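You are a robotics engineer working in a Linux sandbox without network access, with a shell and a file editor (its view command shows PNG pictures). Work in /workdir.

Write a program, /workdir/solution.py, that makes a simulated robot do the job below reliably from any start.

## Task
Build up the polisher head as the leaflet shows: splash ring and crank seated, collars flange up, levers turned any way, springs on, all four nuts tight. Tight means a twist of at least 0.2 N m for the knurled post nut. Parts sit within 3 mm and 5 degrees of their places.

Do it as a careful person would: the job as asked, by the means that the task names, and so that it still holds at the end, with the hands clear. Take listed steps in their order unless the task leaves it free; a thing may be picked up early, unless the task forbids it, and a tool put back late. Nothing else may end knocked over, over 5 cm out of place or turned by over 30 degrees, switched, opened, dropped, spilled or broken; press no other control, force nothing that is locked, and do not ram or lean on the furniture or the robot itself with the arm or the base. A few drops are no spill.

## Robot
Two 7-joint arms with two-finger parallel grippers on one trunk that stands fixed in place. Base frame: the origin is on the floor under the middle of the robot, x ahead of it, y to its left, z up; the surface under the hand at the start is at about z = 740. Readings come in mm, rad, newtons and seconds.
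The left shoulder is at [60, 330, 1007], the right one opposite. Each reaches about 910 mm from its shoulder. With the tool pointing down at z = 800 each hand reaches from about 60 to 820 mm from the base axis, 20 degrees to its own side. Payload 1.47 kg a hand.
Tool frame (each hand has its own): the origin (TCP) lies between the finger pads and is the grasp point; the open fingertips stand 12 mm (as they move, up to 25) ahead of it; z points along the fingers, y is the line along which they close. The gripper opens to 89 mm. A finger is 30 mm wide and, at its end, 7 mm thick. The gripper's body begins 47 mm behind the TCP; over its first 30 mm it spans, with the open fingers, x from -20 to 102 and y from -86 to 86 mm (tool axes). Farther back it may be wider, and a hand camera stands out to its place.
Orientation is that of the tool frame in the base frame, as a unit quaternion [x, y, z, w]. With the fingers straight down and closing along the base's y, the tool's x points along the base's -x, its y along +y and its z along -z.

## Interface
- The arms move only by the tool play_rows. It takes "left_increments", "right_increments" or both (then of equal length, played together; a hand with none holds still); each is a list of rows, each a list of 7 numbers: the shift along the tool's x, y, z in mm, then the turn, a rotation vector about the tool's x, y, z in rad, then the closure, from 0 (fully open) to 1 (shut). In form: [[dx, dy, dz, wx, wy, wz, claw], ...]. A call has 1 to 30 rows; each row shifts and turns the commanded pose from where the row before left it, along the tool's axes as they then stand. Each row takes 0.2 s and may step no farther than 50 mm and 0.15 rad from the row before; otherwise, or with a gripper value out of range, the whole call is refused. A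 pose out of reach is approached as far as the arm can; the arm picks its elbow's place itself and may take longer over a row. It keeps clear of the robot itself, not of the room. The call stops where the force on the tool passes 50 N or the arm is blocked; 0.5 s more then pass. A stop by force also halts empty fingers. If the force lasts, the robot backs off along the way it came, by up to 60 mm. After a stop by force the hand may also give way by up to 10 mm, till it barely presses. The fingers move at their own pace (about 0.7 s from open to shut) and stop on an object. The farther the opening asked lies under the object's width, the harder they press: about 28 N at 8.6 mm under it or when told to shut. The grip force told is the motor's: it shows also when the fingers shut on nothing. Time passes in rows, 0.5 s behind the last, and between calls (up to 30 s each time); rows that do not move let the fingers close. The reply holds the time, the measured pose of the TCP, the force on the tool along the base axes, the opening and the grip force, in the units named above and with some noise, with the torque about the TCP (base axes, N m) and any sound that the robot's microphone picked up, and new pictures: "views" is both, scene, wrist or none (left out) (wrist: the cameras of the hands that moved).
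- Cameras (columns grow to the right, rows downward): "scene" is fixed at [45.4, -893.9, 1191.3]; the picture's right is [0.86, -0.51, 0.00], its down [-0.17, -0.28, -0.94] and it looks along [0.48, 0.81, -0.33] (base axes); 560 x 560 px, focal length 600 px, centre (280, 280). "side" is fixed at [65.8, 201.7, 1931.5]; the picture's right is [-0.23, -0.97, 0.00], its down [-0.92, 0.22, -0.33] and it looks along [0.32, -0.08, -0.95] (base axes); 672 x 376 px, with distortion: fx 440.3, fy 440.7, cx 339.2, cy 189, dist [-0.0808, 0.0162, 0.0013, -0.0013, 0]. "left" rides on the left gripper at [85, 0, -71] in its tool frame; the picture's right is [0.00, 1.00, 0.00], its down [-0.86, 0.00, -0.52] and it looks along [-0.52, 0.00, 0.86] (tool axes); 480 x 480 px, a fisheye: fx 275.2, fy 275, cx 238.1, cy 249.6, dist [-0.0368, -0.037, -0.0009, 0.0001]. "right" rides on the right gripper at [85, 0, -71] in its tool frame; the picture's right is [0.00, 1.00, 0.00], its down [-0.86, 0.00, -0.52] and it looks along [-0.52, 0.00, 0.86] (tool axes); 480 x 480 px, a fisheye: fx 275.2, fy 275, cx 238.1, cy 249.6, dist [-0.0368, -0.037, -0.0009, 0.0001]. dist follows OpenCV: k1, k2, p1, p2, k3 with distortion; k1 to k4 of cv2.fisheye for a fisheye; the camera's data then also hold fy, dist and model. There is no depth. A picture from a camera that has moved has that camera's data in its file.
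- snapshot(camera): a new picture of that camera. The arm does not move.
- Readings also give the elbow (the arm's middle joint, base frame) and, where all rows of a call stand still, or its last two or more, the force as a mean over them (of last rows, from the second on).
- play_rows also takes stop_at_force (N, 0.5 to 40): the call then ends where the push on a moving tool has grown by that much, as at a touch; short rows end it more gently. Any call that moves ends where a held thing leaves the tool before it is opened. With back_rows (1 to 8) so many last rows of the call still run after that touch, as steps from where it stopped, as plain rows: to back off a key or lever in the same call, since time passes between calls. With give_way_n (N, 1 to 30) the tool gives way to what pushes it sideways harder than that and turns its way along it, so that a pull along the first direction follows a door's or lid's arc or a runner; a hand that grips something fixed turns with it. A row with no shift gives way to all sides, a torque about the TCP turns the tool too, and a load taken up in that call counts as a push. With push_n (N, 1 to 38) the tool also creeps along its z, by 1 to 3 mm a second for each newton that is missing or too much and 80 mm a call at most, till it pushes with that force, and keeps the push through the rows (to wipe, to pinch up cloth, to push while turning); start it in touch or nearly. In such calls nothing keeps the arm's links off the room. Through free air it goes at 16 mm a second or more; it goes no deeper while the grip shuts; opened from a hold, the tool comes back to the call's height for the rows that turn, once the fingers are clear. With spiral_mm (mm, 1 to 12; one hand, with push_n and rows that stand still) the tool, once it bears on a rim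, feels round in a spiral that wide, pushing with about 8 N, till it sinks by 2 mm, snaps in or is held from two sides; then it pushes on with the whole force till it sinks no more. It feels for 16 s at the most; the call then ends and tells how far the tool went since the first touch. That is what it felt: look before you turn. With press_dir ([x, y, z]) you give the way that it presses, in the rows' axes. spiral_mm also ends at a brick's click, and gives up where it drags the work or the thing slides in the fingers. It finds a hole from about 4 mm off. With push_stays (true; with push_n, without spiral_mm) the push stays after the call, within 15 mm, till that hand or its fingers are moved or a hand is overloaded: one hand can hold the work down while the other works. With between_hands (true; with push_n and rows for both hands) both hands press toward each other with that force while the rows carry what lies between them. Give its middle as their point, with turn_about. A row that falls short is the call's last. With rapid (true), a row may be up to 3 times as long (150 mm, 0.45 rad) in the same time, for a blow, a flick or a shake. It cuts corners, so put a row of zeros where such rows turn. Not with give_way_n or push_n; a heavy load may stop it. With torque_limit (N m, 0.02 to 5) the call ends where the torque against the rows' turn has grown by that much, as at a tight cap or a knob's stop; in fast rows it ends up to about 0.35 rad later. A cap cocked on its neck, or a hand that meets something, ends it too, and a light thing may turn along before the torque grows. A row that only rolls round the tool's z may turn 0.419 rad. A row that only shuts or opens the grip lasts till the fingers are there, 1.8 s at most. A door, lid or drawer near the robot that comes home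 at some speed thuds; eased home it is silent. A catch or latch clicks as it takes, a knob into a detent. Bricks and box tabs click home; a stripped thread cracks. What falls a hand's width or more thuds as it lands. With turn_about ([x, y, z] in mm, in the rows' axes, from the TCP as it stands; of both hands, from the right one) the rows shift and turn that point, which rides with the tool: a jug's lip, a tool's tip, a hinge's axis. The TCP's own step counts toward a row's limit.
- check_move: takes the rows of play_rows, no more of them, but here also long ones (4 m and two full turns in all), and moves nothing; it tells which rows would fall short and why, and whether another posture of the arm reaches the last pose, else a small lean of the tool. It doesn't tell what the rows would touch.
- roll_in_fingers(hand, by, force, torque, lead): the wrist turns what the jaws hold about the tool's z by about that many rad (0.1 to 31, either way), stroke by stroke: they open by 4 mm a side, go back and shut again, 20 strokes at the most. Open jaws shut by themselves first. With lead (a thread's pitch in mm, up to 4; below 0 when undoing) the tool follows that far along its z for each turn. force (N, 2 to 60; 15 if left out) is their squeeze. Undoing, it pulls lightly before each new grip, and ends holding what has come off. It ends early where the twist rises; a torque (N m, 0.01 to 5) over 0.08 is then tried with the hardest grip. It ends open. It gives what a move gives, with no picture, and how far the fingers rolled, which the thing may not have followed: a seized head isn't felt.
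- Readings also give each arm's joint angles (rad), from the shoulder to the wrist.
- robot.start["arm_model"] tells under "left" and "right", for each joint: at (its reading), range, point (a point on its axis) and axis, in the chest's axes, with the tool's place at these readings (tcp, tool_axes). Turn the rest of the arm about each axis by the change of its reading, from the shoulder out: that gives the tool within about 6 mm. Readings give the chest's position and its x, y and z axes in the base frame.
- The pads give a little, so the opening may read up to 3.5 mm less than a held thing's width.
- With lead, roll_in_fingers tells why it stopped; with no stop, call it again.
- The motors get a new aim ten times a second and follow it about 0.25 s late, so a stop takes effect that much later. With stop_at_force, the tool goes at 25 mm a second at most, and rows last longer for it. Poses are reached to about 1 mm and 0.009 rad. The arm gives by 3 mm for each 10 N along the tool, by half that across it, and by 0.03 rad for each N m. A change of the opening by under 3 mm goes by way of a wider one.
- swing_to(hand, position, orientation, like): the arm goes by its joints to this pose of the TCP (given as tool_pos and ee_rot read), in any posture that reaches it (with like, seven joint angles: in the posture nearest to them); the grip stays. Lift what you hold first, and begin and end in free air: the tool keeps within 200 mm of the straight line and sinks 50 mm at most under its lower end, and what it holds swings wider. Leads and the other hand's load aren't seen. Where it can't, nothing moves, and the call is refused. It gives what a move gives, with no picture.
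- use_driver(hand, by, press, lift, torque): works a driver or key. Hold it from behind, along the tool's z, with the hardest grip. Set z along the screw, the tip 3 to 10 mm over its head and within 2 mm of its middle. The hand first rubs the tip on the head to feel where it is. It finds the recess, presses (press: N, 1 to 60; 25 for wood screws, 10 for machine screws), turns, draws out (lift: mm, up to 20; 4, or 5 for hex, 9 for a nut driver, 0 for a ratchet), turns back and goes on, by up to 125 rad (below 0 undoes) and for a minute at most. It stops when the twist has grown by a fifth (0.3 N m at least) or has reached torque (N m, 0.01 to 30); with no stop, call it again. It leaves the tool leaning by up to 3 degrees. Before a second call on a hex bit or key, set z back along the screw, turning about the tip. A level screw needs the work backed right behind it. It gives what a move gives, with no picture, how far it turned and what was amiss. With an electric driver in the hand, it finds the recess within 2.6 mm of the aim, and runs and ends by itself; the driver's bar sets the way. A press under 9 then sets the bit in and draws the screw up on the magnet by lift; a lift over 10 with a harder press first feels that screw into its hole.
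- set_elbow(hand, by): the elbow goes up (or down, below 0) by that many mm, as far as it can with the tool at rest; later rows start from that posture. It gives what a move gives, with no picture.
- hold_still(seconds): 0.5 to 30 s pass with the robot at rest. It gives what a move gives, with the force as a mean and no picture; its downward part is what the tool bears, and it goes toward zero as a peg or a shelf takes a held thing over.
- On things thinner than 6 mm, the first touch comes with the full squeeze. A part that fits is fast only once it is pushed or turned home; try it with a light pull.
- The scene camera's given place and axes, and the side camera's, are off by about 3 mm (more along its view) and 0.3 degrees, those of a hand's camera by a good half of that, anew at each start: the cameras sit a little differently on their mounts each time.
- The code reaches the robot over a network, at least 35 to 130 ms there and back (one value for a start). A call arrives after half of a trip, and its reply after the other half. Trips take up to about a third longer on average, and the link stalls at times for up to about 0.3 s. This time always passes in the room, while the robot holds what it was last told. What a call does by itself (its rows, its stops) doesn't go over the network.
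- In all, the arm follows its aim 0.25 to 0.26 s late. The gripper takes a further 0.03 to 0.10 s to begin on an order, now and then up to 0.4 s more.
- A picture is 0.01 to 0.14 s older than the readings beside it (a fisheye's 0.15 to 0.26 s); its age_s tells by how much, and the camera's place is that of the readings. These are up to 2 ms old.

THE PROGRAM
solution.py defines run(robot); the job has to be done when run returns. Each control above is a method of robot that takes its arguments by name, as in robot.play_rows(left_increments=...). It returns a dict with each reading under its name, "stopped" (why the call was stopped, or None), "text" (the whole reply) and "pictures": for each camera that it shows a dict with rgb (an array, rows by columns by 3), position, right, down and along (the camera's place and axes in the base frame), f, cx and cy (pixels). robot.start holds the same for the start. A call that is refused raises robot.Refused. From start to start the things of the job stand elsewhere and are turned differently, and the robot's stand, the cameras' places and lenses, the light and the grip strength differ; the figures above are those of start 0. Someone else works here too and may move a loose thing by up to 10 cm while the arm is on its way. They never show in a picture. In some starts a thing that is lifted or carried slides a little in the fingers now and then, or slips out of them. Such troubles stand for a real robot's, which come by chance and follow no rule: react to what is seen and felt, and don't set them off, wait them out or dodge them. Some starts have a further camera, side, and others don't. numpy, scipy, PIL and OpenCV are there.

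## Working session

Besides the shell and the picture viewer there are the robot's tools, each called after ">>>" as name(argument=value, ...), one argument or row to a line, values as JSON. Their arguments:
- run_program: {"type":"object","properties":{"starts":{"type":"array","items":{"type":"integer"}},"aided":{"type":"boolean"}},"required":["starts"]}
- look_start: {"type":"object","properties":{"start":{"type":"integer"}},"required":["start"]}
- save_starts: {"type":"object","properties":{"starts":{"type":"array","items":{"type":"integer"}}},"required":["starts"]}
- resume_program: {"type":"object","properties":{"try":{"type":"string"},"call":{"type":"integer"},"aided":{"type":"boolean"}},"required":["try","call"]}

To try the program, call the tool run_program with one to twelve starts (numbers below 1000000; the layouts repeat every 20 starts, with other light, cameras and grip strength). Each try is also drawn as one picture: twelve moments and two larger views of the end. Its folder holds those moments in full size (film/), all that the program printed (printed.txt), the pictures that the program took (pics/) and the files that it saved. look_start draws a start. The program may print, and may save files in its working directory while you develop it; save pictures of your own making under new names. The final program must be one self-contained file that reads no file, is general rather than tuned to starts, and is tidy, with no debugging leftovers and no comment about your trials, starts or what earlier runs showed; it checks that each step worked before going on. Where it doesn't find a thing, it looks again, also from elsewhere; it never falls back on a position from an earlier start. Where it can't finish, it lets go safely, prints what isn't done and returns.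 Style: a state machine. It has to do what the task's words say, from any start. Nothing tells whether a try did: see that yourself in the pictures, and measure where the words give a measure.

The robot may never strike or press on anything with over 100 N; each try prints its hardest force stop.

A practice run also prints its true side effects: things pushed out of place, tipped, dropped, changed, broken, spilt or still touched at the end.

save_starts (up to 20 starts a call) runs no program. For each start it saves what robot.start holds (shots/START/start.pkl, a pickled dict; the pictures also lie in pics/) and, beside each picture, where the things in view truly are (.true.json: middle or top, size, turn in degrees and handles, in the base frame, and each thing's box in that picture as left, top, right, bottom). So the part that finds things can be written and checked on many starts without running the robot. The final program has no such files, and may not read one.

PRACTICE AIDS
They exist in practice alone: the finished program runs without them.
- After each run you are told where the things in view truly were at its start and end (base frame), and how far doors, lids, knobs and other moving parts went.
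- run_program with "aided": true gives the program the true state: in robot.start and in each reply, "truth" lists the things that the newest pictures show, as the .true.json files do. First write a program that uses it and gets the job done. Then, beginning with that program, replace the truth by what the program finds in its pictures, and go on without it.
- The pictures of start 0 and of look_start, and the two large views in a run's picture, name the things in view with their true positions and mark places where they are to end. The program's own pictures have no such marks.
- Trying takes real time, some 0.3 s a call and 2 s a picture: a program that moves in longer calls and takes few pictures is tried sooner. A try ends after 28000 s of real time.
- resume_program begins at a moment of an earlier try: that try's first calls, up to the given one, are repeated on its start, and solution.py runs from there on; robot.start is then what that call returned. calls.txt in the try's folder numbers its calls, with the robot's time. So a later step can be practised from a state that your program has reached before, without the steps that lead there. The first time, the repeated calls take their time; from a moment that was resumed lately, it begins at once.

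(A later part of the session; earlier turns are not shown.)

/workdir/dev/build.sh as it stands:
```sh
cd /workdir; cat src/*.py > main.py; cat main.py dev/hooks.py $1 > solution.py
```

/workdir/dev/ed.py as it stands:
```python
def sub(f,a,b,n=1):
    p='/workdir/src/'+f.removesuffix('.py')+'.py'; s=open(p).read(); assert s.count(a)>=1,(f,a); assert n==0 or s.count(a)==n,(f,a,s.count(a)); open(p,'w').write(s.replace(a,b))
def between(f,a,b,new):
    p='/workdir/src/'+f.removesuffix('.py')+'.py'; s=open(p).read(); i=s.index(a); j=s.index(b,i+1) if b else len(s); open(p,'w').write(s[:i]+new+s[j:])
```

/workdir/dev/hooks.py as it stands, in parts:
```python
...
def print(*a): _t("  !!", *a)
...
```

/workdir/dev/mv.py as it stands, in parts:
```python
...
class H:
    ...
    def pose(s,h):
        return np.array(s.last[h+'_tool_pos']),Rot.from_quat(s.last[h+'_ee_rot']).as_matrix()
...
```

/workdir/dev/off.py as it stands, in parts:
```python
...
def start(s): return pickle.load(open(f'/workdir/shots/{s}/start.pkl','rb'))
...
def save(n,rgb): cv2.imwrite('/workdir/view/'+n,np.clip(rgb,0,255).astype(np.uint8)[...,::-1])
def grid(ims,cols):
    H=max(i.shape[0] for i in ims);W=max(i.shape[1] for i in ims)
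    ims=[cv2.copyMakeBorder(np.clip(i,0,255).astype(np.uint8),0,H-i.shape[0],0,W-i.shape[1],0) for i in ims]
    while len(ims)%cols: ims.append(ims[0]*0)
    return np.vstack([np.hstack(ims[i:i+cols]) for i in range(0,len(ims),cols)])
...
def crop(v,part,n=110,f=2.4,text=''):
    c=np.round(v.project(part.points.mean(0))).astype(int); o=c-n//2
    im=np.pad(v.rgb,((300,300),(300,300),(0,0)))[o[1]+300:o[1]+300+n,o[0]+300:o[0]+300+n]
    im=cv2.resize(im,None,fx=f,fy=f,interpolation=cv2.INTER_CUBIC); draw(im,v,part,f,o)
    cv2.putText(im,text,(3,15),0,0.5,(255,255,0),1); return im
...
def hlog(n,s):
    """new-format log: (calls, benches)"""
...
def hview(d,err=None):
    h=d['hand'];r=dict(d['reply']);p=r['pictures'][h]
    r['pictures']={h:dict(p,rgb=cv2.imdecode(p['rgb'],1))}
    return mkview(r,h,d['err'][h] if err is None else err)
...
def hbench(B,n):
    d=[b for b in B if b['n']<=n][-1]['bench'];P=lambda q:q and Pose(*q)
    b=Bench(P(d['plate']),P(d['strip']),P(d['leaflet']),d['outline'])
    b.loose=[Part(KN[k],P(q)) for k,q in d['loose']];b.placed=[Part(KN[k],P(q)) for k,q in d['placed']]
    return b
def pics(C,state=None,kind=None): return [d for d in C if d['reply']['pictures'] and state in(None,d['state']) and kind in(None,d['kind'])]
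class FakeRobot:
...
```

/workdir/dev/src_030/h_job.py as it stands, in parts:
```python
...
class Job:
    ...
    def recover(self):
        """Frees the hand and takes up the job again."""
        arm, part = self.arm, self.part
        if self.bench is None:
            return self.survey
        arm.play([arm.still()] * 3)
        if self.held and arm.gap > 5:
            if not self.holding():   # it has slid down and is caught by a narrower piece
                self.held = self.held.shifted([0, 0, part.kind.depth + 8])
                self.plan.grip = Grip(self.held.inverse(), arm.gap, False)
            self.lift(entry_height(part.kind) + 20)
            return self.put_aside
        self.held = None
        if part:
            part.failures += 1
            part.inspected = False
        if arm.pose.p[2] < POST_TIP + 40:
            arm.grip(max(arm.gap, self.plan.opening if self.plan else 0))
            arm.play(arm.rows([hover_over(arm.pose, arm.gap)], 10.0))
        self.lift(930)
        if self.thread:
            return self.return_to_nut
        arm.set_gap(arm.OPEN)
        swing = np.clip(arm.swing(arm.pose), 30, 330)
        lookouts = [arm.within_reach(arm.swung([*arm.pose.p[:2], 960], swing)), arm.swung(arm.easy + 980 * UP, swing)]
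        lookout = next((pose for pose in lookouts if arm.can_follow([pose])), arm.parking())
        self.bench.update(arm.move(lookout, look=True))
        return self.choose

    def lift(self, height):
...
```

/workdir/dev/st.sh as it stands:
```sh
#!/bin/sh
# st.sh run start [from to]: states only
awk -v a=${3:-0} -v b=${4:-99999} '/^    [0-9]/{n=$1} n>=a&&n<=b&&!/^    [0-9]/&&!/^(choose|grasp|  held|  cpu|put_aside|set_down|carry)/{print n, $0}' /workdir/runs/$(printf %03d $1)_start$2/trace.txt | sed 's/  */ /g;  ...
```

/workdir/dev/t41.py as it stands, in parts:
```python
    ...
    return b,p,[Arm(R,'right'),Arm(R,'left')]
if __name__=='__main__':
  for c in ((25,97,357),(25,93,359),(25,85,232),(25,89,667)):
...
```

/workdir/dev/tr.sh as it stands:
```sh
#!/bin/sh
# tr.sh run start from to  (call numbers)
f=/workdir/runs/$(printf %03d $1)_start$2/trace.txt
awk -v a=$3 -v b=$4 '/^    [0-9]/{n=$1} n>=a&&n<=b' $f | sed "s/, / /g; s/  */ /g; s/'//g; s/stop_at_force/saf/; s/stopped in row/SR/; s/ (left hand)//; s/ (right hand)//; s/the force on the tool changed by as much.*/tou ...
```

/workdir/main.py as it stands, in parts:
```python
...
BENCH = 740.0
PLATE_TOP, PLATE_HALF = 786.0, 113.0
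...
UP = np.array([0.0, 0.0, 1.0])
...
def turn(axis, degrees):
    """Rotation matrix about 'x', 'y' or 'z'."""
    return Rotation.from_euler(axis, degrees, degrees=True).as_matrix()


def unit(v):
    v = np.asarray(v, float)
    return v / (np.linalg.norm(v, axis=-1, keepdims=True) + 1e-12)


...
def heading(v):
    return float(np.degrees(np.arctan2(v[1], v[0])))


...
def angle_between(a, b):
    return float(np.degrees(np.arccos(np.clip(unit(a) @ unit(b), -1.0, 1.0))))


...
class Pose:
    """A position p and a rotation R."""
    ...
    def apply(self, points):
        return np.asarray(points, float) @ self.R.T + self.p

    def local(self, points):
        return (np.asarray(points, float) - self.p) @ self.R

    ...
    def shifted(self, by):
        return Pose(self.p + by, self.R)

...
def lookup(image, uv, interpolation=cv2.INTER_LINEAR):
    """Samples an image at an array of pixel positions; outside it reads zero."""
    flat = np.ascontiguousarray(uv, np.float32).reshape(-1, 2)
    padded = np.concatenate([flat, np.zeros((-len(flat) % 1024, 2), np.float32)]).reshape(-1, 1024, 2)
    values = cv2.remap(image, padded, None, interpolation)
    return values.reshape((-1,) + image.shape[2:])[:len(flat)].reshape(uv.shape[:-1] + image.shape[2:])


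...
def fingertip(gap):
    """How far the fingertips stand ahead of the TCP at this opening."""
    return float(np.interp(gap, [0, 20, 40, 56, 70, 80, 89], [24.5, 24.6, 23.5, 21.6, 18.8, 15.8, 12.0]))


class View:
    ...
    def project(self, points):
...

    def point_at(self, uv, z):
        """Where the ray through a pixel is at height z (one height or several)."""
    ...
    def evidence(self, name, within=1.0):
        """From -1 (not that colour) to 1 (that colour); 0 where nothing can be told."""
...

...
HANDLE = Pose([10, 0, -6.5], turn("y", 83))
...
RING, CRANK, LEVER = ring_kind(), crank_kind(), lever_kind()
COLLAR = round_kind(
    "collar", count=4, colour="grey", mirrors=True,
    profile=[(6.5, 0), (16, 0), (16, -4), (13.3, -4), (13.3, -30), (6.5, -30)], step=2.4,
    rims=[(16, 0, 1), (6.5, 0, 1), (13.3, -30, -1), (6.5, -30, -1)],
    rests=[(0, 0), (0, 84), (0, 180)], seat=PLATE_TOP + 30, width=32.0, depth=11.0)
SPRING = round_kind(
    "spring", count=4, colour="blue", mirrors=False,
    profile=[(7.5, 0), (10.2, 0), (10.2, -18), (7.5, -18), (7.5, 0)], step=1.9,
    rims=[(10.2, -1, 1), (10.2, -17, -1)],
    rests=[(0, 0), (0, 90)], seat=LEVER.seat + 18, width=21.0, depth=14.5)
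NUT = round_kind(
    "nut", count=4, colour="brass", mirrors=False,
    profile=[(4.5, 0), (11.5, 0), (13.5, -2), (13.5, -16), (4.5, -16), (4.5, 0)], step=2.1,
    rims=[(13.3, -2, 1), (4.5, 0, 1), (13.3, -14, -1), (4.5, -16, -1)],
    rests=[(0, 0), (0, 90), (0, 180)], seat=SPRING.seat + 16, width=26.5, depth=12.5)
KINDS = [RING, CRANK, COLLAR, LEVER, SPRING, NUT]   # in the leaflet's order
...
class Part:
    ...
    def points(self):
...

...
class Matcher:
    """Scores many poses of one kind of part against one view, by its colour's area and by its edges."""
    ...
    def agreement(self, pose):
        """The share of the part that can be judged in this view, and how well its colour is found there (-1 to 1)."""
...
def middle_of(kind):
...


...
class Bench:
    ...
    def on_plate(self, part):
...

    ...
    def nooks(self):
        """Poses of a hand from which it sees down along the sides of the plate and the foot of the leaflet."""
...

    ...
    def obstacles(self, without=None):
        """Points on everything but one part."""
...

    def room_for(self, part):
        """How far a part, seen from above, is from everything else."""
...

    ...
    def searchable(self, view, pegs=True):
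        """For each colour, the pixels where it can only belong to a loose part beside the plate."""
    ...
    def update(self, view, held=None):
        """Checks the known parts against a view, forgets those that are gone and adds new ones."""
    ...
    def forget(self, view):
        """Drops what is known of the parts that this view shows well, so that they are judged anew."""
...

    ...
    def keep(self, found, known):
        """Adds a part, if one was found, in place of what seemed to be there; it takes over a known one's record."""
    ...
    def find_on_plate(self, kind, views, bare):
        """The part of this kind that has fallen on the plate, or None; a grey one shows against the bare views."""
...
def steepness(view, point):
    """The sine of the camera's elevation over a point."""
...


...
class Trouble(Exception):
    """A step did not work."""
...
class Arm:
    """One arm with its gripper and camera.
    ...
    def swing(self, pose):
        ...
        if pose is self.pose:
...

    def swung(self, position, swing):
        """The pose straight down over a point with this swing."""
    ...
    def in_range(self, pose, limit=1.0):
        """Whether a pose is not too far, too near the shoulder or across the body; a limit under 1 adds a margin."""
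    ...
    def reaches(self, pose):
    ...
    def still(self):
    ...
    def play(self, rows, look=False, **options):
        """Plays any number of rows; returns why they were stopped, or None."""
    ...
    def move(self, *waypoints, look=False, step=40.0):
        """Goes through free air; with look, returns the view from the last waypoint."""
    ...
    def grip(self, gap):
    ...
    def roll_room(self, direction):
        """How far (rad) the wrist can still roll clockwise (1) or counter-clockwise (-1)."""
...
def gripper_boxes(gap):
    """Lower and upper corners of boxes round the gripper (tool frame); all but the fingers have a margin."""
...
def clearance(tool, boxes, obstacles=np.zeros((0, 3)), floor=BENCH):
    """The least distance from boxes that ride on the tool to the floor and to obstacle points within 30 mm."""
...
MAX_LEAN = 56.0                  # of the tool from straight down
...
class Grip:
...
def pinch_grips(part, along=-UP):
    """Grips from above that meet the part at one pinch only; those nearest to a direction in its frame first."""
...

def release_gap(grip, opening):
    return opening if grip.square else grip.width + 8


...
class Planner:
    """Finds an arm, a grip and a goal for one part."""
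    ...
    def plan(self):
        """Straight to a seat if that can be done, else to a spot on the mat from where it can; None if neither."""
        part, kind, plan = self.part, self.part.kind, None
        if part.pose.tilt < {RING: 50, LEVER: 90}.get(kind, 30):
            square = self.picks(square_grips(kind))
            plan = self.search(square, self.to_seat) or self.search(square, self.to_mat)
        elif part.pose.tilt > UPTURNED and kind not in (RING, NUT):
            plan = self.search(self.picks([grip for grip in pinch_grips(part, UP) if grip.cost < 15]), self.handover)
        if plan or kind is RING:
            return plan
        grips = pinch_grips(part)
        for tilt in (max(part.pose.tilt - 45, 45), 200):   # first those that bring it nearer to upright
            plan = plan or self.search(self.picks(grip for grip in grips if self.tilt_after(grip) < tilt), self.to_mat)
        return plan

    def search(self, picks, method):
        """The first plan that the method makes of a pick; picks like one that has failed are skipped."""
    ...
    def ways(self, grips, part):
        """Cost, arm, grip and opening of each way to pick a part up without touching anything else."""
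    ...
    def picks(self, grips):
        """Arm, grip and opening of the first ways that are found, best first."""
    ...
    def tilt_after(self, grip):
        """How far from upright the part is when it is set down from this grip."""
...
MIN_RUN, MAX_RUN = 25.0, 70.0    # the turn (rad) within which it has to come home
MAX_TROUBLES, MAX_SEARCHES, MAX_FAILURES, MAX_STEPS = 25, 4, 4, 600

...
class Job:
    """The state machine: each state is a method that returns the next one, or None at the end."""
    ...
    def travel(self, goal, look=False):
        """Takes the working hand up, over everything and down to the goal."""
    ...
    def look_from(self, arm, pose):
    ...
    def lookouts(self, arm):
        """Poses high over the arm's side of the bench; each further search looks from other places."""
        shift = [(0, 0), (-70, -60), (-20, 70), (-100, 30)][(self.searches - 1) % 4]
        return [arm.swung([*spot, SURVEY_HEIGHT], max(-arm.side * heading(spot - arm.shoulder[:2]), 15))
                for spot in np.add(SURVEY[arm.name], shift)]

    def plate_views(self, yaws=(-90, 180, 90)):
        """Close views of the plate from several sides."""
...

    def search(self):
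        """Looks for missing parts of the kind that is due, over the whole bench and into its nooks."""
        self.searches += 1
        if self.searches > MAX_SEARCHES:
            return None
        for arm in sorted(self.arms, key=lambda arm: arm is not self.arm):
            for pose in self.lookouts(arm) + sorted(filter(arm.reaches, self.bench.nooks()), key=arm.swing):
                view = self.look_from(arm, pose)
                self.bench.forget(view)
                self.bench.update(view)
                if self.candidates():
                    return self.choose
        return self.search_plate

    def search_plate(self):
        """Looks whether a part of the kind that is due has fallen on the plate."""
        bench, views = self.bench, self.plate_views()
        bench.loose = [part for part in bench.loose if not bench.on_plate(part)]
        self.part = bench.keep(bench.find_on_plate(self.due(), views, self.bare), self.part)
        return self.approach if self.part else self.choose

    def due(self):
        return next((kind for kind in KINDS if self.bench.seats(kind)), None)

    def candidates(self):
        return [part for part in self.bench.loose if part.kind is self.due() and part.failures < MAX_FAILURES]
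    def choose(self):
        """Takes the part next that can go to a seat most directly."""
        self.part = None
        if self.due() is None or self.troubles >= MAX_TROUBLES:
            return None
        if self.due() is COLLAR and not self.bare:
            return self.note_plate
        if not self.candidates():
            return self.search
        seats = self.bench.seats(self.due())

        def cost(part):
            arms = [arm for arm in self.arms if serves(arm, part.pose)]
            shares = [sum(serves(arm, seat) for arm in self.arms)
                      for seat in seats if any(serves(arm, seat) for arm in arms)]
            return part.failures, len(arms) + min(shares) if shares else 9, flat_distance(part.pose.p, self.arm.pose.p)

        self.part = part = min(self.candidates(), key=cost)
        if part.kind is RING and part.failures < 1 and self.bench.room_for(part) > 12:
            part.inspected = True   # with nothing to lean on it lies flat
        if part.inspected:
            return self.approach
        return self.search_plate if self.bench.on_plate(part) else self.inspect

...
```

View /workdir/view/a.png

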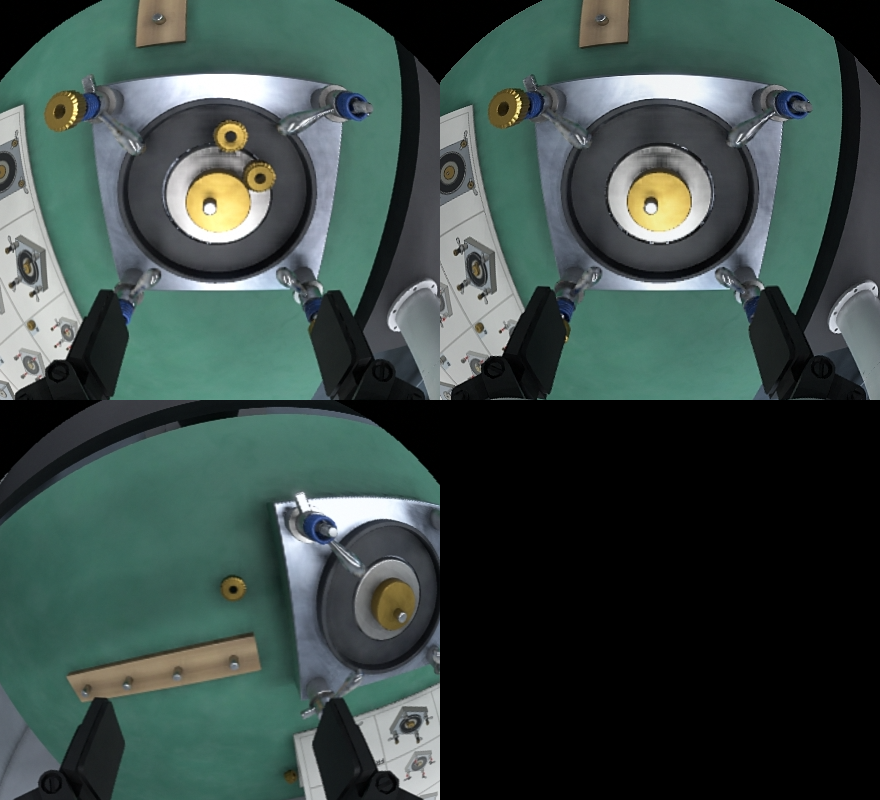

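```bash
cd /workdir/dev; sh st.sh 31 188 400 425 110; cat > t46.py <<'EOF'
from off import *
import time
C,B=hlog(31,188); b=hbench(B,10000)
for p in b.loose: print(p.kind.name,p.pose.p,round(p.pose.tilt))
part=[p for p in b.loose if p.kind is SPRING][0]
R=FakeRobot(start(8)); R.check_move=lambda **k:{'text':''}
arms=[Arm(R,'right'),Arm(R,'left')]
pl=Planner(b,arms,part,lambda a:None)
G=pinch_grips(part); print(len(G), b.plate.local(part.pose.p), b.room_for(part))
near=pl.obstacles
res=[]
for g in G:
    t=part.pose@g.pose
    res.append((clearance(t,gripper_boxes(g.width+5),near,BENCH),[a.reaches(t) for a in arms],angle_between(t.R[:,2],-UP),t.R[:,1],t.R[:,2],t.R[:,0],t.p-part.pose.p))
res.sort(key=lambda r:-r[0])
for r in res[:8]: print(*r)
print(len(list(pl.ways(G,part))))
P=[c for c in pics(C) if c['state']=='inspect' and c['kind']=='spring'][-2:]
save('a.png',grid([hview(c).rgb[40:400,40:440] for c in P],2))
EOF
python3 t46.py
```

```text
403 plan left seat [564.6 -75.3 853 ] tilt 0 open 34.0 square True
409 !! DROP spring [ 415.6 -132.8 915 ]
409 !! carry: the left hand did not get to its aim: dropped
409 recover 1032s spring [ 378.7 -146.5 758 ] tilt 0 yaw 0 f0.0
414 inspect 1036s spring [ 388 -106.2 758 ] tilt 0 yaw 0 f0.0
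417 approach 1046s spring [ 389.2 -108.4 758 ] tilt 0 yaw 0 f0.0
417 !! no way was found to pick up a spring
417 inspect 1046s spring [ 293.6 -147.3 758 ] tilt 0 yaw 0 f0.0
419 approach 1067s spring [ 293.6 -149.5 758 ] tilt 0 yaw 0 f0.0
421 plan right seat [564.6 -75.3 853 ] tilt 0 open 34.0 square True
nut [317.86 -32.82 756.  ] 0
nut [ 433.28 -438.3   756.  ] 0
nut [ 446.73 -331.08  756.  ] 0
nut [ 449.87 -272.02  756.  ] 0
spring [ 389.65 -108.75  758.  ] 0
4320 [ -80.71 -128.74  -28.  ] 3.6426486579604993
0.0 [True, True] 0.00011459347208369784 [0. 1. 0.] [ 0.  0. -1.] [-1.  0.  0.] [0.   0.   6.54]
0.0 [True, True] 0.00011459347208369784 [-0.16  0.99  0.  ] [ 0.  0. -1.] [-0.99 -0.16  0.  ] [0.   0.   6.54]
0.0 [False, True] 0.00011459347208369784 [-0.31  0.95  0.  ] [ 0.  0. -1.] [-0.95 -0.31  0.  ] [0.   0.   6.54]
0.0 [False, True] 0.00011459347208369784 [-0.45  0.89  0.  ] [ 0.  0. -1.] [-0.89 -0.45  0.  ] [0.   0.   6.54]
0.0 [False, True] 0.00011459347208369784 [-0.59  0.81  0.  ] [ 0.  0. -1.] [-0.81 -0.59  0.  ] [0.   0.   6.54]
0.0 [False, True] 0.00011459347208369784 [-0.71  0.71  0.  ] [ 0.  0. -1.] [-0.71 -0.71  0.  ] [0.   0.   6.54]
0.0 [True, True] 0.00011459347208369784 [-0.81  0.59  0.  ] [ 0.  0. -1.] [-0.59 -0.81  0.  ] [0.   0.   6.54]
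0.0 [True, True] 0.00011459347208369784 [-0.89  0.45  0.  ] [ 0.  0. -1.] [-0.45 -0.89  0.  ] [0.   0.   6.54]
0
```

View /workdir/view/a.png

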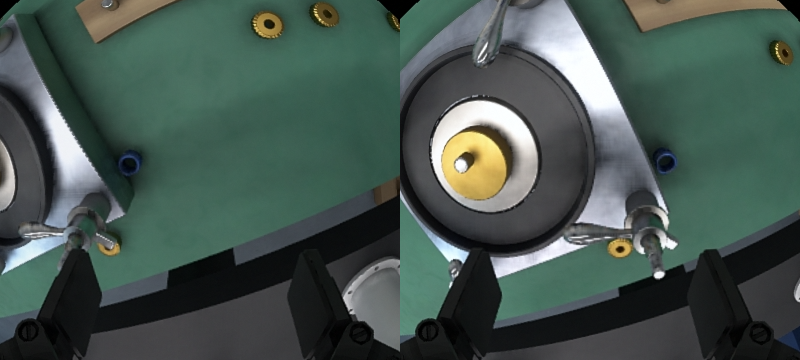

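```bash
cd /workdir/dev; cat > t47.py <<'EOF'
from off import *
import time
C,B=hlog(31,188); full=hbench(B,10000)
R=FakeRobot(start(8)); R.check_move=lambda **k:{'text':''}
arms=[Arm(R,'right'),Arm(R,'left')]
def bench_for(kind):
    b=hbench(B,10000); b.loose=[]; b.placed=[p for p in b.placed if KINDS.index(p.kind)<KINDS.index(kind)]
    return b
def sample(b,kind,where,rng):
    tree=cKDTree(b.obstacles())
    while True:
        roll,pitch=kind.rests[0] if rng.random()<0.5 else kind.rests[rng.integers(len(kind.rests))]
        Rm=turn('z',rng.uniform(0,360))@turn('y',pitch)@turn('x',roll)
        low=(kind.skin[0]@Rm[2]).min()
        if where=='side':
            xy=b.plate.apply(turn('z',90*rng.integers(4))@[rng.uniform(113,160),rng.uniform(-113,113),0]); z=BENCH
        elif where=='leaflet':
            xy=b.leaflet.apply([rng.uniform(-50,0),rng.uniform(-210,210),0]); z=BENCH
        elif where=='strip':
            xy=b.strip.apply([rng.choice([-1,1])*rng.uniform(25,70),rng.uniform(-130,130),0]); z=BENCH
        else:
            l=rng.uniform(-108,108,2); r=np.hypot(*l); xy=b.plate.apply([*l,0]); z=PLATE_TOP+(6 if r<58 else 3 if r<86 else 0)
        mid=Rm@middle_of(kind)
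        p=Part(kind,Pose([xy[0]-mid[0],xy[1]-mid[1],z-low],Rm),0,True)
        if where=='plate':
            pts=p.points[p.points[:,2]>z+6]
            if tree.query(pts)[0].min()>2.5: return p
        else:
            l=b.plate.local(p.points); 
            if np.abs(l[:,:2]).max(1).min()<113: continue
            if where=='side':
                if np.abs(l[:,:2]).max(1).min()<113+12: return p
            elif 1.5<b.room_for(p)<12 and (where!='strip' or (np.abs(b.strip.local(p.points)[:,0]).min()>25)): return p
if __name__=='__main__':
  N=int(sys.argv[1])
  for where in sys.argv[2:]:
    out=[]
    for kind in (CRANK,COLLAR,LEVER,SPRING,NUT):
        b=bench_for(kind); rng=np.random.default_rng(1); bad=0; t=time.time()
        for i in range(N):
            p=sample(b,kind,where,rng); b.loose=[p]
            bad+=Planner(b,arms,p,lambda a:None).plan() is None; b.loose=[]
        out.append('%s %d/%d (%.1fs)'%(kind.name,bad,N,(time.time()-t)/N))
    print(where,*out,sep='  ',flush=True)
EOF
export OMP_NUM_THREADS=1; (timeout 560 python3 t47.py 12 side strip > /tmp/a.txt 2>&1 &) ; timeout 560 python3 t47.py 12 plate leaflet; sleep 5; cat /tmp/a.txt
```

```text
plate  crank 0/12 (1.1s)  collar 0/12 (1.3s)  lever 0/12 (5.1s)  spring 4/12 (6.9s)  nut 2/12 (9.4s)
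leaflet  crank 0/12 (0.9s)  collar 0/12 (2.0s)  lever 0/12 (4.0s)  spring 0/12 (5.4s)  nut 0/12 (4.0s)
side  crank 0/12 (3.8s)  collar 0/12 (3.3s)  lever 1/12 (6.5s)  spring 6/12 (11.5s)  nut 4/12 (11.9s)
```

```bash
cd /workdir/dev; cat /tmp/a.txt; cat > t48.py <<'EOF'
from t47 import *
where=sys.argv[1]
for kind in (SPRING,NUT):
    b=bench_for(kind); rng=np.random.default_rng(1)
    for i in range(12):
        p=sample(b,kind,where,rng); b.loose=[p]
        pl=Planner(b,arms,p,lambda a:None)
        if pl.plan() is None:
            G=pinch_grips(p); W=list(pl.ways(G,p))
            fl=PLATE_TOP+3 if b.on_plate(p) else BENCH
            cl=np.array([clearance(p.pose@g.pose,gripper_boxes(g.width+5),pl.obstacles,fl) for g in G[::3]])
            print(where,kind.name,b.plate.local(p.points.mean(0)),'tilt %.0f yaw %.0f'%(p.pose.tilt,heading(p.pose.R[:,2])),'grips',len(G),'ways',len(W),'clear>1',(cl>=1).sum(),'>0',(cl>0).sum(),flush=True)
        b.loose=[]
EOF
export OMP_NUM_THREADS=1; (timeout 560 python3 t48.py side > /tmp/a.txt 2>&1 &) ; timeout 560 python3 t48.py plate; sleep 100; cat /tmp/a.txt
```

```text
side  crank 0/12 (3.8s)  collar 0/12 (3.3s)  lever 1/12 (6.5s)  spring 6/12 (11.5s)  nut 4/12 (11.9s)
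plate spring [ 96.91 -40.64  10.15] tilt 90 yaw 52 grips 2544 ways 0 clear>1 0 >0 0
plate spring [-66.67 -90.38  10.15] tilt 90 yaw -71 grips 2544 ways 0 clear>1 0 >0 0
plate spring [30.1  65.89 13.15] tilt 90 yaw 77 grips 2544 ways 0 clear>1 0 >0 0
plate spring [-52.52 -92.19  10.15] tilt 90 yaw 88 grips 2544 ways 0 clear>1 0 >0 0
plate nut [-102.71   37.47    7.47] tilt 0 yaw 0 grips 4320 ways 0 clear>1 0 >0 0
plate nut [-52.52 -92.19   8.53] tilt 180 yaw 88 grips 4320 ways 0 clear>1 0 >0 0
side spring [ 76.69 125.99 -37.  ] tilt 0 yaw 0 grips 4320 ways 0 clear>1 0 >0 0
side spring [  43.23 -127.87  -37.  ] tilt 0 yaw 0 grips 4320 ways 0 clear>1 0 >0 0
side spring [125.14  59.48 -37.  ] tilt 0 yaw 0 grips 4320 ways 0 clear>1 0 >0 0
side spring [132.78  37.29 -35.85] tilt 90 yaw 135 grips 2544 ways 0 clear>1 0 >0 1
side spring [126.52  63.88 -37.  ] tilt 0 yaw 0 grips 4320 ways 0 clear>1 0 >0 0
side spring [125.99 -82.69 -35.85] tilt 90 yaw -102 grips 2544 ways 0 clear>1 0 >0 0
side nut [ 67.02 131.95 -38.53] tilt 0 yaw 0 grips 4320 ways 0 clear>1 0 >0 0
side nut [  43.24 -127.89  -38.53] tilt 0 yaw 0 grips 4320 ways 0 clear>1 0 >0 0
side nut [130.88  50.92 -38.53] tilt 0 yaw 0 grips 4320 ways 0 clear>1 0 >0 2
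side nut [-135.96   64.9   -37.47] tilt 180 yaw -180 grips 4320 ways 0 clear>1 1 >0 4
```

```bash
cd /workdir/dev; cat > t49.py <<'EOF'
from t47 import *
import main
def pinches(part):
    kind, middle = part.kind, Pose([0, 0, -part.kind.height / 2])
    sections = [(Pose([0,0,z]), kind.width) for z in (-kind.height/2,-3,3-kind.height)]
    for section, width in sections:
        section = part.pose @ section
        level = unit(np.cross(section.R[:, 2], [1e-6, 0, 1]))
        for across in Rotation.from_rotvec(np.outer(range(0, 360, 9), section.R[:, 2]), degrees=True).apply(level):
            yield section.p, across, width, 0.0
    for side in (-1, 1):
        yield (part.pose @ middle).p + kind.radius / 3 * UP, side * part.pose.R[:, 2], kind.height, 6.0
main.pinches=pinches
where=sys.argv[1]
for kind in (SPRING,NUT):
    b=bench_for(kind); rng=np.random.default_rng(1)
    for i in range(12):
        p=sample(b,kind,where,rng); b.loose=[p]
        if i not in eval(sys.argv[2]) and 0: continue
        pl=Planner(b,arms,p,lambda a:None)
        G=main.pinch_grips(p)
        if not any(pl.ways(G,p)):
            print(where,kind.name,b.plate.local(p.points.mean(0)),'tilt %.0f yaw %.0f'%(p.pose.tilt,heading(p.pose.R[:,2])),'grips',len(G),flush=True)
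        b.loose=[]
EOF
export OMP_NUM_THREADS=1; (timeout 560 python3 t49.py side [] > /tmp/a.txt 2>&1 &) ; time timeout 560 python3 t49.py plate []; sleep 30; cat /tmp/a.txt
```

```text
plate spring [ 96.91 -40.64  10.15] tilt 90 yaw 52 grips 7200
plate spring [-66.67 -90.38  10.15] tilt 90 yaw -71 grips 7200
plate spring [-52.52 -92.19  10.15] tilt 90 yaw 88 grips 7200
plate nut [-52.52 -92.19   8.53] tilt 180 yaw 88 grips 12960
side spring [125.14  59.48 -37.  ] tilt 0 yaw 0 grips 12960
side spring [126.52  63.88 -37.  ] tilt 0 yaw 0 grips 12960
side spring [125.99 -82.69 -35.85] tilt 90 yaw -102 grips 7200
real	1m34.227s
user	1m33.453s
sys	0m0.322s
```

```bash
cd /workdir/dev; cat > t50.py <<'EOF'
from off import *
C,B=hlog(31,193); b=hbench(B,10000)
c=[c for c in pics(C) if c['n']==665][0]; v=hview(c)
p=v.point_at(np.array([310.,376.]),BENCH+10); print('nut',p,b.leaflet.local(p),'leaflet',b.leaflet.p,b.leaflet.yaw)
part=Part(NUT,Pose([*p[:2],756])); ims=[]
for c in pics(C):
    if c['n']>=686 and c['state']=='search':
        v=hview(c); m=Matcher(NUT,v,v.evidence('brass',b.searchable(v)['brass']),p)
        if steepness(v,p)>0.55 and lookup(v.clear,v.project(part.points)).mean()>0.5:
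            print(c['n'],b.leaflet.local(v.pose.p),np.array(m.agreement(part.pose)))
            v.rgb=v.rgb.copy(); v.rgb[~b.searchable(v)['brass']]//=2
            ims.append(crop(v,part,80,2.5,str(c['n'])))
save('a.png',grid(ims[:8],4))
EOF
python3 t50.py
```

```text
nut [769.41 -15.77 750.  ] [ 117.73 -226.24   10.  ] leaflet [640. 204. 740.] 3.0000000000000004
688 [-323.6    -7.94  360.15] [0. 0.]
689 [-112.39  170.44  356.76] [0. 0.]
691 [-230.83 -205.85  310.25] [ 0.33 -0.12]
693 [ 32.12   0.2  262.45] [0. 0.]
695 [  34.39 -140.21  261.66] [0. 0.]
696 [-217.06   63.59  308.35] [0. 0.]
700 [-342.79 -314.49  354.73] [0.33 0.08]
701 [-149.84 -438.99  353.91] [ 0.29 -0.74]
703 [-214.83   60.48  304.72] [0. 0.]
704 [  37.89 -140.41  257.11] [0. 0.]
706 [-229.74 -211.12  305.92] [0.44 0.46]
716 [-187.4   122.96  358.66] [0. 0.]
718 [-228.8  -205.26  307.35] [ 0.31 -0.21]
720 [ 32.89  -0.3  264.65] [0. 0.]
722 [  32.66 -142.28  264.05] [0. 0.]
723 [-214.45   59.24  309.45] [0. 0.]
729 [-217.51 -484.02  355.62] [ 0.19 -0.93]
731 [-213.61   60.71  305.22] [0. 0.]
732 [  35.82 -139.61  256.61] [0. 0.]
734 [-230.87 -207.36  305.42] [0.35 0.6 ]
```

View /workdir/view/a.png

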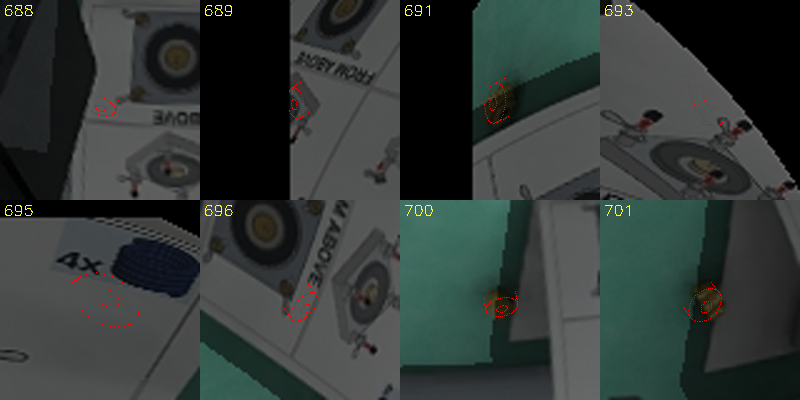

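```bash
cd /workdir; sh dev/tr.sh 31 182 128 175 125 | grep -v "^ *held" | cut -c1-120 | head -64
```

```text
 128 339s l n2 {push_n: 9 spiral_mm: 2.5} [468.3 72.2 829.8] F [0.1 0.6 -4.2] Tz 0.0 g 54.8 j1 0.4 j0.2 SR 2: it sank an
 129 356s l n2 {push_n: 9 spiral_mm: 2.5} [463.7 74.0 829.7] F [-1.7 -1.8 6.5] Tz -0.01 g 54.8 j1 0.4 j0.2 
 130 358s l n4 [463.7 76.4 838.0] F [-0.1 -0.2 -3.2] Tz 0.01 g 54.8 j1 0.4 j0.2 
carry 358s crank [462.9 106.5 814.8] tilt 29 yaw 133 f0.0
 131 359s l n3 [473.4 69.4 842.1] F [0.4 0.3 -3.0] Tz 0.03 g 54.8 j1 0.4 j0.2 PIC 
seat 359s crank [462.9 106.5 814.8] tilt 29 yaw 133 f0.0
 132 361s l n5 [470.0 69.3 842.2] F [-0.8 0.1 -2.7] Tz 0.01 g 54.8 j1 0.6 j0.9 
 133 362s l n2 [470.7 70.3 842.1] F [-0.1 -0.2 -3.2] Tz -0.01 g 54.8 j1 0.6 j0.9 
 134 363s l n9 {saf: 6.0} [471.1 69.9 839.3] F [0.0 0.6 -3.1] Tz 0.02 g 54.8 j1 0.6 j0.9 SR 4: touch
 135 366s l n12 {push_n: 8 torque_limit: 0.15} [473.6 68.0 838.9] F [-0.1 -0.3 4.7] Tz 0.0 g 54.8 j1 0.5 j0.7 
 136 369s l n12 {push_n: 8 torque_limit: 0.15} [473.4 69.5 839.0] F [-0.9 0.5 4.7] Tz -0.02 g 54.8 j1 0.6 j1.0 
 137 372s l n12 {push_n: 8 torque_limit: 0.15} [473.5 69.0 839.1] F [-0.5 0.0 4.5] Tz 0.04 g 54.8 j1 0.5 j0.9 
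 138 381s l n2 {push_n: 9 spiral_mm: 3.3} [476.2 64.0 829.5] F [-0.1 0.2 -1.9] Tz 0.0 g 54.8 j1 0.5 j0.9 SR 2: it sank a
 139 398s l n2 {push_n: 9 spiral_mm: 3.3} [478.6 63.6 829.2] F [-0.5 -0.2 5.4] Tz 0.01 g 54.8 j1 0.5 j0.9 
 140 399s l n4 [478.8 63.8 837.1] F [0.3 -0.5 -2.9] Tz -0.02 g 54.8 j1 0.5 j0.9 
carry 399s crank [462.9 106.5 814.8] tilt 29 yaw 133 f0.0
 141 401s l n7 [470.8 70.3 841.5] F [-0.4 -0.7 -3.2] Tz 0.02 g 54.8 j1 0.5 j0.9 PIC 
seat 401s crank [462.9 106.5 814.8] tilt 29 yaw 133 f0.0
 142 403s l n2 [469.3 69.2 841.7] F [0.5 -0.2 -2.4] Tz 0.02 g 54.8 j1 0.6 j1.0 
 143 404s l n2 [470.4 68.2 841.9] F [0.7 0.3 -2.8] Tz 0.0 g 54.8 j1 0.6 j1.0 
 144 405s l n2 [470.3 68.2 841.9] F [1.0 0.6 -2.9] Tz 0.0 g 54.8 j1 0.6 j1.0 
 145 406s l n2 [470.7 69.1 842.0] F [0.8 1.3 -3.0] Tz -0.01 g 54.8 j1 0.6 j1.0 
 146 407s l n2 [469.6 69.0 840.7] F [0.0 1.2 -3.2] Tz 0.0 g 54.8 j1 0.6 j1.0 
 147 408s l n9 {saf: 6.0} [469.3 69.4 839.2] F [0.3 -0.3 -2.4] Tz 0.0 g 54.8 j1 0.6 j1.1 SR 3: touch
 148 411s l n12 {push_n: 8 torque_limit: 0.15} [472.0 67.8 838.9] F [0.8 -1.5 3.2] Tz 0.0 g 54.8 j1 0.6 j0.9 
 149 414s l n12 {push_n: 8 torque_limit: 0.15} [471.3 70.0 838.8] F [-2.6 1.1 5.8] Tz -0.03 g 54.8 j1 0.6 j1.2 
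 150 417s l n12 {push_n: 8 torque_limit: 0.15} [471.9 68.3 838.7] F [-0.3 -1.0 5.1] Tz 0.05 g 54.8 j1 0.6 j1.1 
 151 422s l n2 {push_n: 9 spiral_mm: 4.1} [471.1 62.7 829.4] F [0.6 -1.4 -2.1] Tz 0.02 g 54.8 j1 0.6 j1.1 SR 2: it sank 
 152 440s l n2 {push_n: 9 spiral_mm: 4.1} [476.1 63.5 829.0] F [-4.1 -7.2 3.6] Tz 0.02 g 54.8 j1 0.6 j1.0 
 153 441s l n4 [476.3 70.5 838.3] F [0.8 0.3 0.6] Tz 0.0 g 54.8 j1 0.6 j1.1 
carry 441s crank [462.9 106.5 814.8] tilt 29 yaw 133 f0.0
 154 443s l n7 [470.0 68.7 841.4] F [-0.2 0.1 -2.3] Tz 0.06 g 54.8 j1 0.6 j1.0 PIC 
seat 443s crank [462.9 106.5 814.8] tilt 29 yaw 133 f0.0
 155 444s l n2 [469.8 69.6 841.5] F [0.3 0.5 -2.8] Tz -0.03 g 54.8 j1 0.6 j1.0 
 156 445s l n2 [470.3 70.6 841.5] F [0.3 -0.2 -2.7] Tz 0.0 g 54.8 j1 0.6 j1.0 
 157 446s l n2 [470.5 70.7 840.8] F [0.2 0.0 -3.1] Tz 0.01 g 54.8 j1 0.6 j1.0 
 158 447s l n2 [470.4 70.7 841.6] F [-0.8 0.0 -2.9] Tz 0.04 g 54.8 j1 0.6 j1.0 
 159 448s l n2 [468.5 70.4 840.6] F [0.3 -0.9 -1.9] Tz 0.0 g 54.8 j1 0.6 j1.0 
 160 450s l n9 {saf: 6.0} [468.4 70.2 838.2] F [-0.6 -0.1 -2.6] Tz -0.01 g 54.8 j1 0.6 j1.0 SR 4: touch
 161 452s l n12 {push_n: 8 torque_limit: 0.15} [470.6 68.7 838.5] F [0.5 -0.5 5.5] Tz 0.02 g 54.8 j1 0.5 j0.9 
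 162 456s l n12 {push_n: 8 torque_limit: 0.15} [470.6 70.0 838.2] F [-0.4 1.3 5.3] Tz 0.02 g 54.8 j1 0.6 j1.1 
 163 459s l n12 {push_n: 8 torque_limit: 0.15} [470.9 68.9 838.1] F [0.2 -0.9 5.2] Tz 0.0 g 54.8 j1 0.6 j1.0 
 164 464s l n2 {push_n: 9 spiral_mm: 4.9} [470.7 63.4 828.6] F [-0.8 0.3 -1.6] Tz 0.03 g 54.8 j1 0.6 j1.0 SR 2: it sank 
 165 481s l n2 {push_n: 9 spiral_mm: 4.9} [471.3 64.0 828.5] F [-4.2 -1.0 7.9] Tz 0.01 g 54.8 j1 0.6 j1.0 
 !! seat: the crank does not go into its place
recover 481s crank [462.9 106.5 814.8] tilt 29 yaw 133 f0.0
 166 482s l n3 [471.4 64.0 828.5] F [-3.7 -0.9 8.9] Tz 0.01 g 54.8 j1 0.6 j1.0 
 168 484s l n5 {saf: 12.0} [471.7 67.5 842.7] F [-0.3 -0.5 -2.6] Tz 0.01 g 54.8 j1 0.5 j1.0 
put_aside 484s crank [462.9 106.5 814.8] tilt 29 yaw 133 f0.0
carry 484s crank [462.9 106.5 814.8] tilt 29 yaw 133 f0.0
 169 490s l n26 [459.9 260.6 810.4] F [0.8 -0.2 -3.4] Tz -0.01 g 54.8 j1 0.3 j2.8 PIC 
set_down 490s crank [462.9 106.5 814.8] tilt 29 yaw 133 f0.0
 170 493s l n8 {saf: 6.0} [460.4 262.2 776.9] F [-0.1 0.0 -3.0] Tz 0.0 g 54.8 j1 0.3 j2.8 SR 8: touch
 !! set_down: the spot on the mat is not free
recover 493s crank [462.9 106.5 814.8] tilt 29 yaw 133 f0.0
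 171 494s l n3 [460.0 262.2 777.0] F [0.0 -1.0 -3.3] Tz 0.03 g 54.8 j1 0.3 j2.8 
 173 498s l n15 {saf: 12.0} [459.5 262.7 849.3] F [0.5 0.3 -2.3] Tz 0.01 g 54.8 j1 0.3 j2.8 
put_aside 498s crank [462.9 106.5 814.8] tilt 29 yaw 133 f0.0
carry 498s crank [462.9 106.5 814.8] tilt 29 yaw 133 f0.0
 174 500s l n8 [461.4 261.7 810.4] F [0.1 0.1 -2.2] Tz 0.0 g 54.8 j1 0.3 j2.9 PIC 
set_down 500s crank [462.9 106.5 814.8] tilt 29 yaw 133 f0.0
 175 503s l n8 {saf: 6.0} [460.2 262.9 776.6] F [-1.1 -0.2 -1.6] Tz 0.0 g 54.8 j1 0.3 j2.9 SR 8: touch
```

```bash
cd /workdir/dev; cat > p5.py <<'EOF'
from ed import *
between('g_plan','def pinches(part):','def release_gap','''def pinches(part, at_ends):
    """Middle, closing line, width and cost of each way in which two pads can squeeze a part."""
    kind, middle = part.kind, Pose([0, 0, -part.kind.height / 2])
    sections = {LEVER: [(middle, 24.0), (HANDLE @ Pose([0, 0, 39]), 14.5)],
                COLLAR: [(Pose([0, 0, -2]), 32.0), (Pose([0, 0, -20]), 26.6)]}.get(kind, [(middle, kind.width)])
    if at_ends:
        sections = [(Pose([0, 0, z]), kind.width) for z in (-3, 3 - kind.height)]
    for section, width in sections:
        section = part.pose @ section
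        level = unit(np.cross(section.R[:, 2], [1e-6, 0, 1]))
        for across in Rotation.from_rotvec(np.outer(range(0, 360, 9), section.R[:, 2]), degrees=True).apply(level):
            yield section.p, across, width, 0.0
    for side in (-1, 1):
        yield (part.pose @ middle).p + kind.radius / 3 * UP, side * part.pose.R[:, 2], kind.height, 6.0


def pinch_grips(part, along=-UP, at_ends=False):
    """Grips from above that meet the part at one pinch only; those nearest to a direction in its frame first."""
    points, inverse, found = part.points[::2], part.pose.inverse(), []
    pitches = [turn("y", pitch) for pitch in (0, -11, 11, -23, 23, -37, 37, -50, 50)]
    for middle, across, width, cost in pinches(part, at_ends):
        sideways, tip = unit(np.cross(UP, across)), fingertip(width)
        for R in np.stack([sideways, across, np.cross(sideways, across)], 1) @ pitches:
            if angle_between(R[:, 2], -UP) > MAX_LEAN:
                continue
            x, y, z = ((points - middle) @ R).T
            extra = cost + angle_between(inverse.R @ R[:, 2], along) / 3
            for aside, depth in itertools.product((0, -9, 9), (3.5, 5.6, 9, 13)):
                between = (np.abs(x - aside) < 16) & (z < depth + 1)
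                if np.abs(y[between]).max() < width / 2 + 0.8 and z[between].min() > depth - 60:
                    tool = Pose(middle + R @ [aside, 0, depth - tip], R)
                    found.append(Grip(inverse @ tool, width, False, extra + abs(aside) / 3 + abs(depth - 9) / 2))
    return sorted(found, key=lambda grip: grip.cost)


''')
sub('g_plan','''self.tilt_after(grip) < tilt), self.to_mat)
        return plan
''','''self.tilt_after(grip) < tilt), self.to_mat)
        return plan or self.search(self.picks(pinch_grips(part, at_ends=True)), self.to_mat)
''')
between('h_job','    def search(self):','    def due(self):','''    def search(self):
        """Looks for missing parts of the kind that is due: over the bench and into its nooks, next time on the plate."""
        self.searches += 1
        if self.searches > MAX_SEARCHES:
            return None
        if self.searches % 2 == 0:
            return self.search_plate
        known = len(self.candidates())
        for arm in sorted(self.arms, key=lambda arm: arm is not self.arm):
            for pose in self.lookouts(arm) + sorted(filter(arm.reaches, self.bench.nooks()), key=arm.swing):
                view = self.look_from(arm, pose)
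                self.bench.forget(view)
                self.bench.update(view)
                if len(self.candidates()) > known:
                    return self.choose
        return self.choose

    def search_plate(self):
        """Looks whether a part of the kind that is due has fallen on the plate."""
        bench, views = self.bench, self.plate_views()
        bench.loose = [part for part in bench.loose if not bench.on_plate(part)]
        self.part = bench.keep(bench.find_on_plate(self.due(), views, self.bare), self.part)
        return self.approach if self.part else self.choose

''')
sub('h_job','''"""Looks for missing parts of the kind that is due: over the bench and into its nooks, next time on the plate."""''','''"""Looks for a missing part of the kind that is due: over the bench and on the plate by turns."""''')
sub('h_job','''        if not self.candidates():
            return self.search
        seats = self.bench.seats(self.due())
''','''        seats = self.bench.seats(self.due())
        if len(self.candidates()) < (len(seats) if self.searches < 2 else 1):
            return self.search
''')
sub('h_job','[(self.searches - 1) % 4]','[(self.searches - 1) // 2 % 4]')
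sub('h_job','MAX_STEPS = 25, 4, 4, 600','MAX_STEPS = 25, 8, 4, 600')
EOF
python3 p5.py; cd ..; sh dev/build.sh; python3 dev/lint.py; grep -h "  plate" runs/02[68]_*/trace.txt | awk '{print $(NF-5),$(NF-4),$(NF-3),$(NF-2),$(NF-1),$NF}' | sort | uniq -c; grep -c "^search " runs/02[68]_*/trace.txt | grep -v ":0"
```

```text
unused local explain mask 940
unused local explain mask 941
2191 lines; 0 over 120 max 120
      2 [1, 0, 4, 4, 4, 5]
     40 [1, 1, 4, 4, 4, 4]
      2 [1, 1, 5, 3, 4, 4]
      4 [1, 1, 6, 2, 4, 4]
runs/026_start109/trace.txt:1
runs/026_start117/trace.txt:1
runs/028_start122/trace.txt:1
runs/028_start130/trace.txt:1
runs/028_start133/trace.txt:2
runs/028_start138/trace.txt:1
```

```bash
cd /workdir/dev; cat > p6.py <<'EOF'
from ed import *
sub('h_job','''        seats = self.bench.seats(self.due())
        if len(self.candidates()) < (len(seats) if self.searches < 2 else 1):
            return self.search
''','''        if not self.candidates():
            return self.search
        seats = self.bench.seats(self.due())
''')
sub('h_job','''                    return self.choose
        return self.choose

    def search_plate''','''                    return self.choose
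        return self.search_plate

    def search_plate''')
sub('h_job','''"""Looks for a missing part of the kind that is due: over the bench and on the plate by turns."""''','''"""Looks for a missing part of the kind that is due, over the whole bench and into its nooks."""''')
sub('h_job','''        if self.searches % 2 == 0:
''','''        if self.searches % 2 == 0:   # from afar, a part on the plate's edge seems to lie on the mat
''')
sub('h_job','''        self.bench.update(arm.move(lookout, look=True))
        return self.choose
''','''        self.bench.update(arm.move(lookout, look=True))
        return self.search if part and len(self.candidates()) < len(self.bench.seats(part.kind)) else self.choose
''')
EOF
python3 p6.py; cd ..; sh dev/build.sh; python3 dev/lint.py; sed -n '/    def search(self)/,/    def stereo/p' src/h_job.py
```

```text
unused local explain mask 940
unused local explain mask 941
2191 lines; 0 over 120 max 120
    def search(self):
        """Looks for a missing part of the kind that is due, over the whole bench and into its nooks."""
        self.searches += 1
        if self.searches > MAX_SEARCHES:
            return None
        if self.searches % 2 == 0:   # from afar, a part on the plate's edge seems to lie on the mat
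            return self.search_plate
        known = len(self.candidates())
        for arm in sorted(self.arms, key=lambda arm: arm is not self.arm):
            for pose in self.lookouts(arm) + sorted(filter(arm.reaches, self.bench.nooks()), key=arm.swing):
                view = self.look_from(arm, pose)
                self.bench.forget(view)
                self.bench.update(view)
                if len(self.candidates()) > known:
                    return self.choose
        return self.search_plate

    def search_plate(self):
        """Looks whether a part of the kind that is due has fallen on the plate."""
        bench, views = self.bench, self.plate_views()
        bench.loose = [part for part in bench.loose if not bench.on_plate(part)]
        self.part = bench.keep(bench.find_on_plate(self.due(), views, self.bare), self.part)
        return self.approach if self.part else self.choose

    def due(self):
        return next((kind for kind in KINDS if self.bench.seats(kind)), None)

    def candidates(self):
        return [part for part in self.bench.loose if part.kind is self.due() and part.failures < MAX_FAILURES]

    def choose(self):
        """Takes the part next that can go to a seat most directly."""
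        self.part = None
        if self.due() is None or self.troubles >= MAX_TROUBLES:
            return None
        if self.due() is COLLAR and not self.bare:
            return self.note_plate
        if not self.candidates():
            return self.search
        seats = self.bench.seats(self.due())

        def cost(part):
            arms = [arm for arm in self.arms if serves(arm, part.pose)]
            shares = [sum(serves(arm, seat) for arm in self.arms)
                      for seat in seats if any(serves(arm, seat) for arm in arms)]
            return part.failures, len(arms) + min(shares) if shares else 9, flat_distance(part.pose.p, self.arm.pose.p)

        self.part = part = min(self.candidates(), key=cost)
        if part.kind is RING and part.failures < 1 and self.bench.room_for(part) > 12:
            part.inspected = True   # with nothing to lean on it lies flat
        if part.inspected:
            return self.approach
        return self.search_plate if self.bench.on_plate(part) else self.inspect

    def stereo_poses(self, arm, part):
```

```bash
cd /workdir; cat > dev/x9.py <<'EOF'

# ---- stress: let parts fall right beside the plate or on it (dev only)
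_X = dict(rng=None, count={})
_carry = Job.carry
def _carry2(self):
    rng, kind, arm = _X["rng"], self.part.kind, self.arm
    k = (kind.name, len(self.bench.placed))
    if k not in _X["count"] and self.plan.seats and kind is not RING:
        _X["count"][k] = 1
        if rng.random() < (0.55 if kind in (SPRING, NUT) else 0.25):
            for _ in range(50):
                side = rng.random() < 0.65
                l = turn("z", 90 * rng.integers(1, 4)) @ [113 + kind.radius + rng.uniform(2, 8), rng.uniform(-90, 90), 0] if side else [*rng.uniform(-85, 85, 2), 0]
                p = self.bench.plate.apply(l); pose = arm.swung([*p[:2], 900 if kind in (SPRING, NUT) else 915], np.clip(arm.swing(arm.pose), 30, 330))
                if arm.in_range(pose, 0.95):
                    self.travel(pose); arm.grip(arm.gap + 14); arm.play([arm.still()] * 4); arm.grip(0)
                    print("DROP", kind.name, np.array(l))
                    raise Trouble("aim: dropped")
    return _carry(self)
_carry2.__name__ = "carry"
Job.carry = _carry2
def _run_down(self):
    self.arm.grip(0); self.arm.roll(min(self.arm.roll_room(1), 3.0), 1.5); self.thread.tight = True
    self.part.pose = self.part.pose.shifted(6 * UP)
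    return self.let_go
Job.run_down = _run_down
MAX_TROUBLES, MAX_SEARCHES = 50, 5
_run0 = run
def run(robot):
    _X["rng"] = np.random.default_rng(int(abs(robot.start["left_tool_pos"][0] * 10)))
    _run0(robot)
EOF
sh dev/build.sh dev/x9.py; python3 -c "import solution" ; rm -f trace.txt log.pkl
```

```text
(no output)
```

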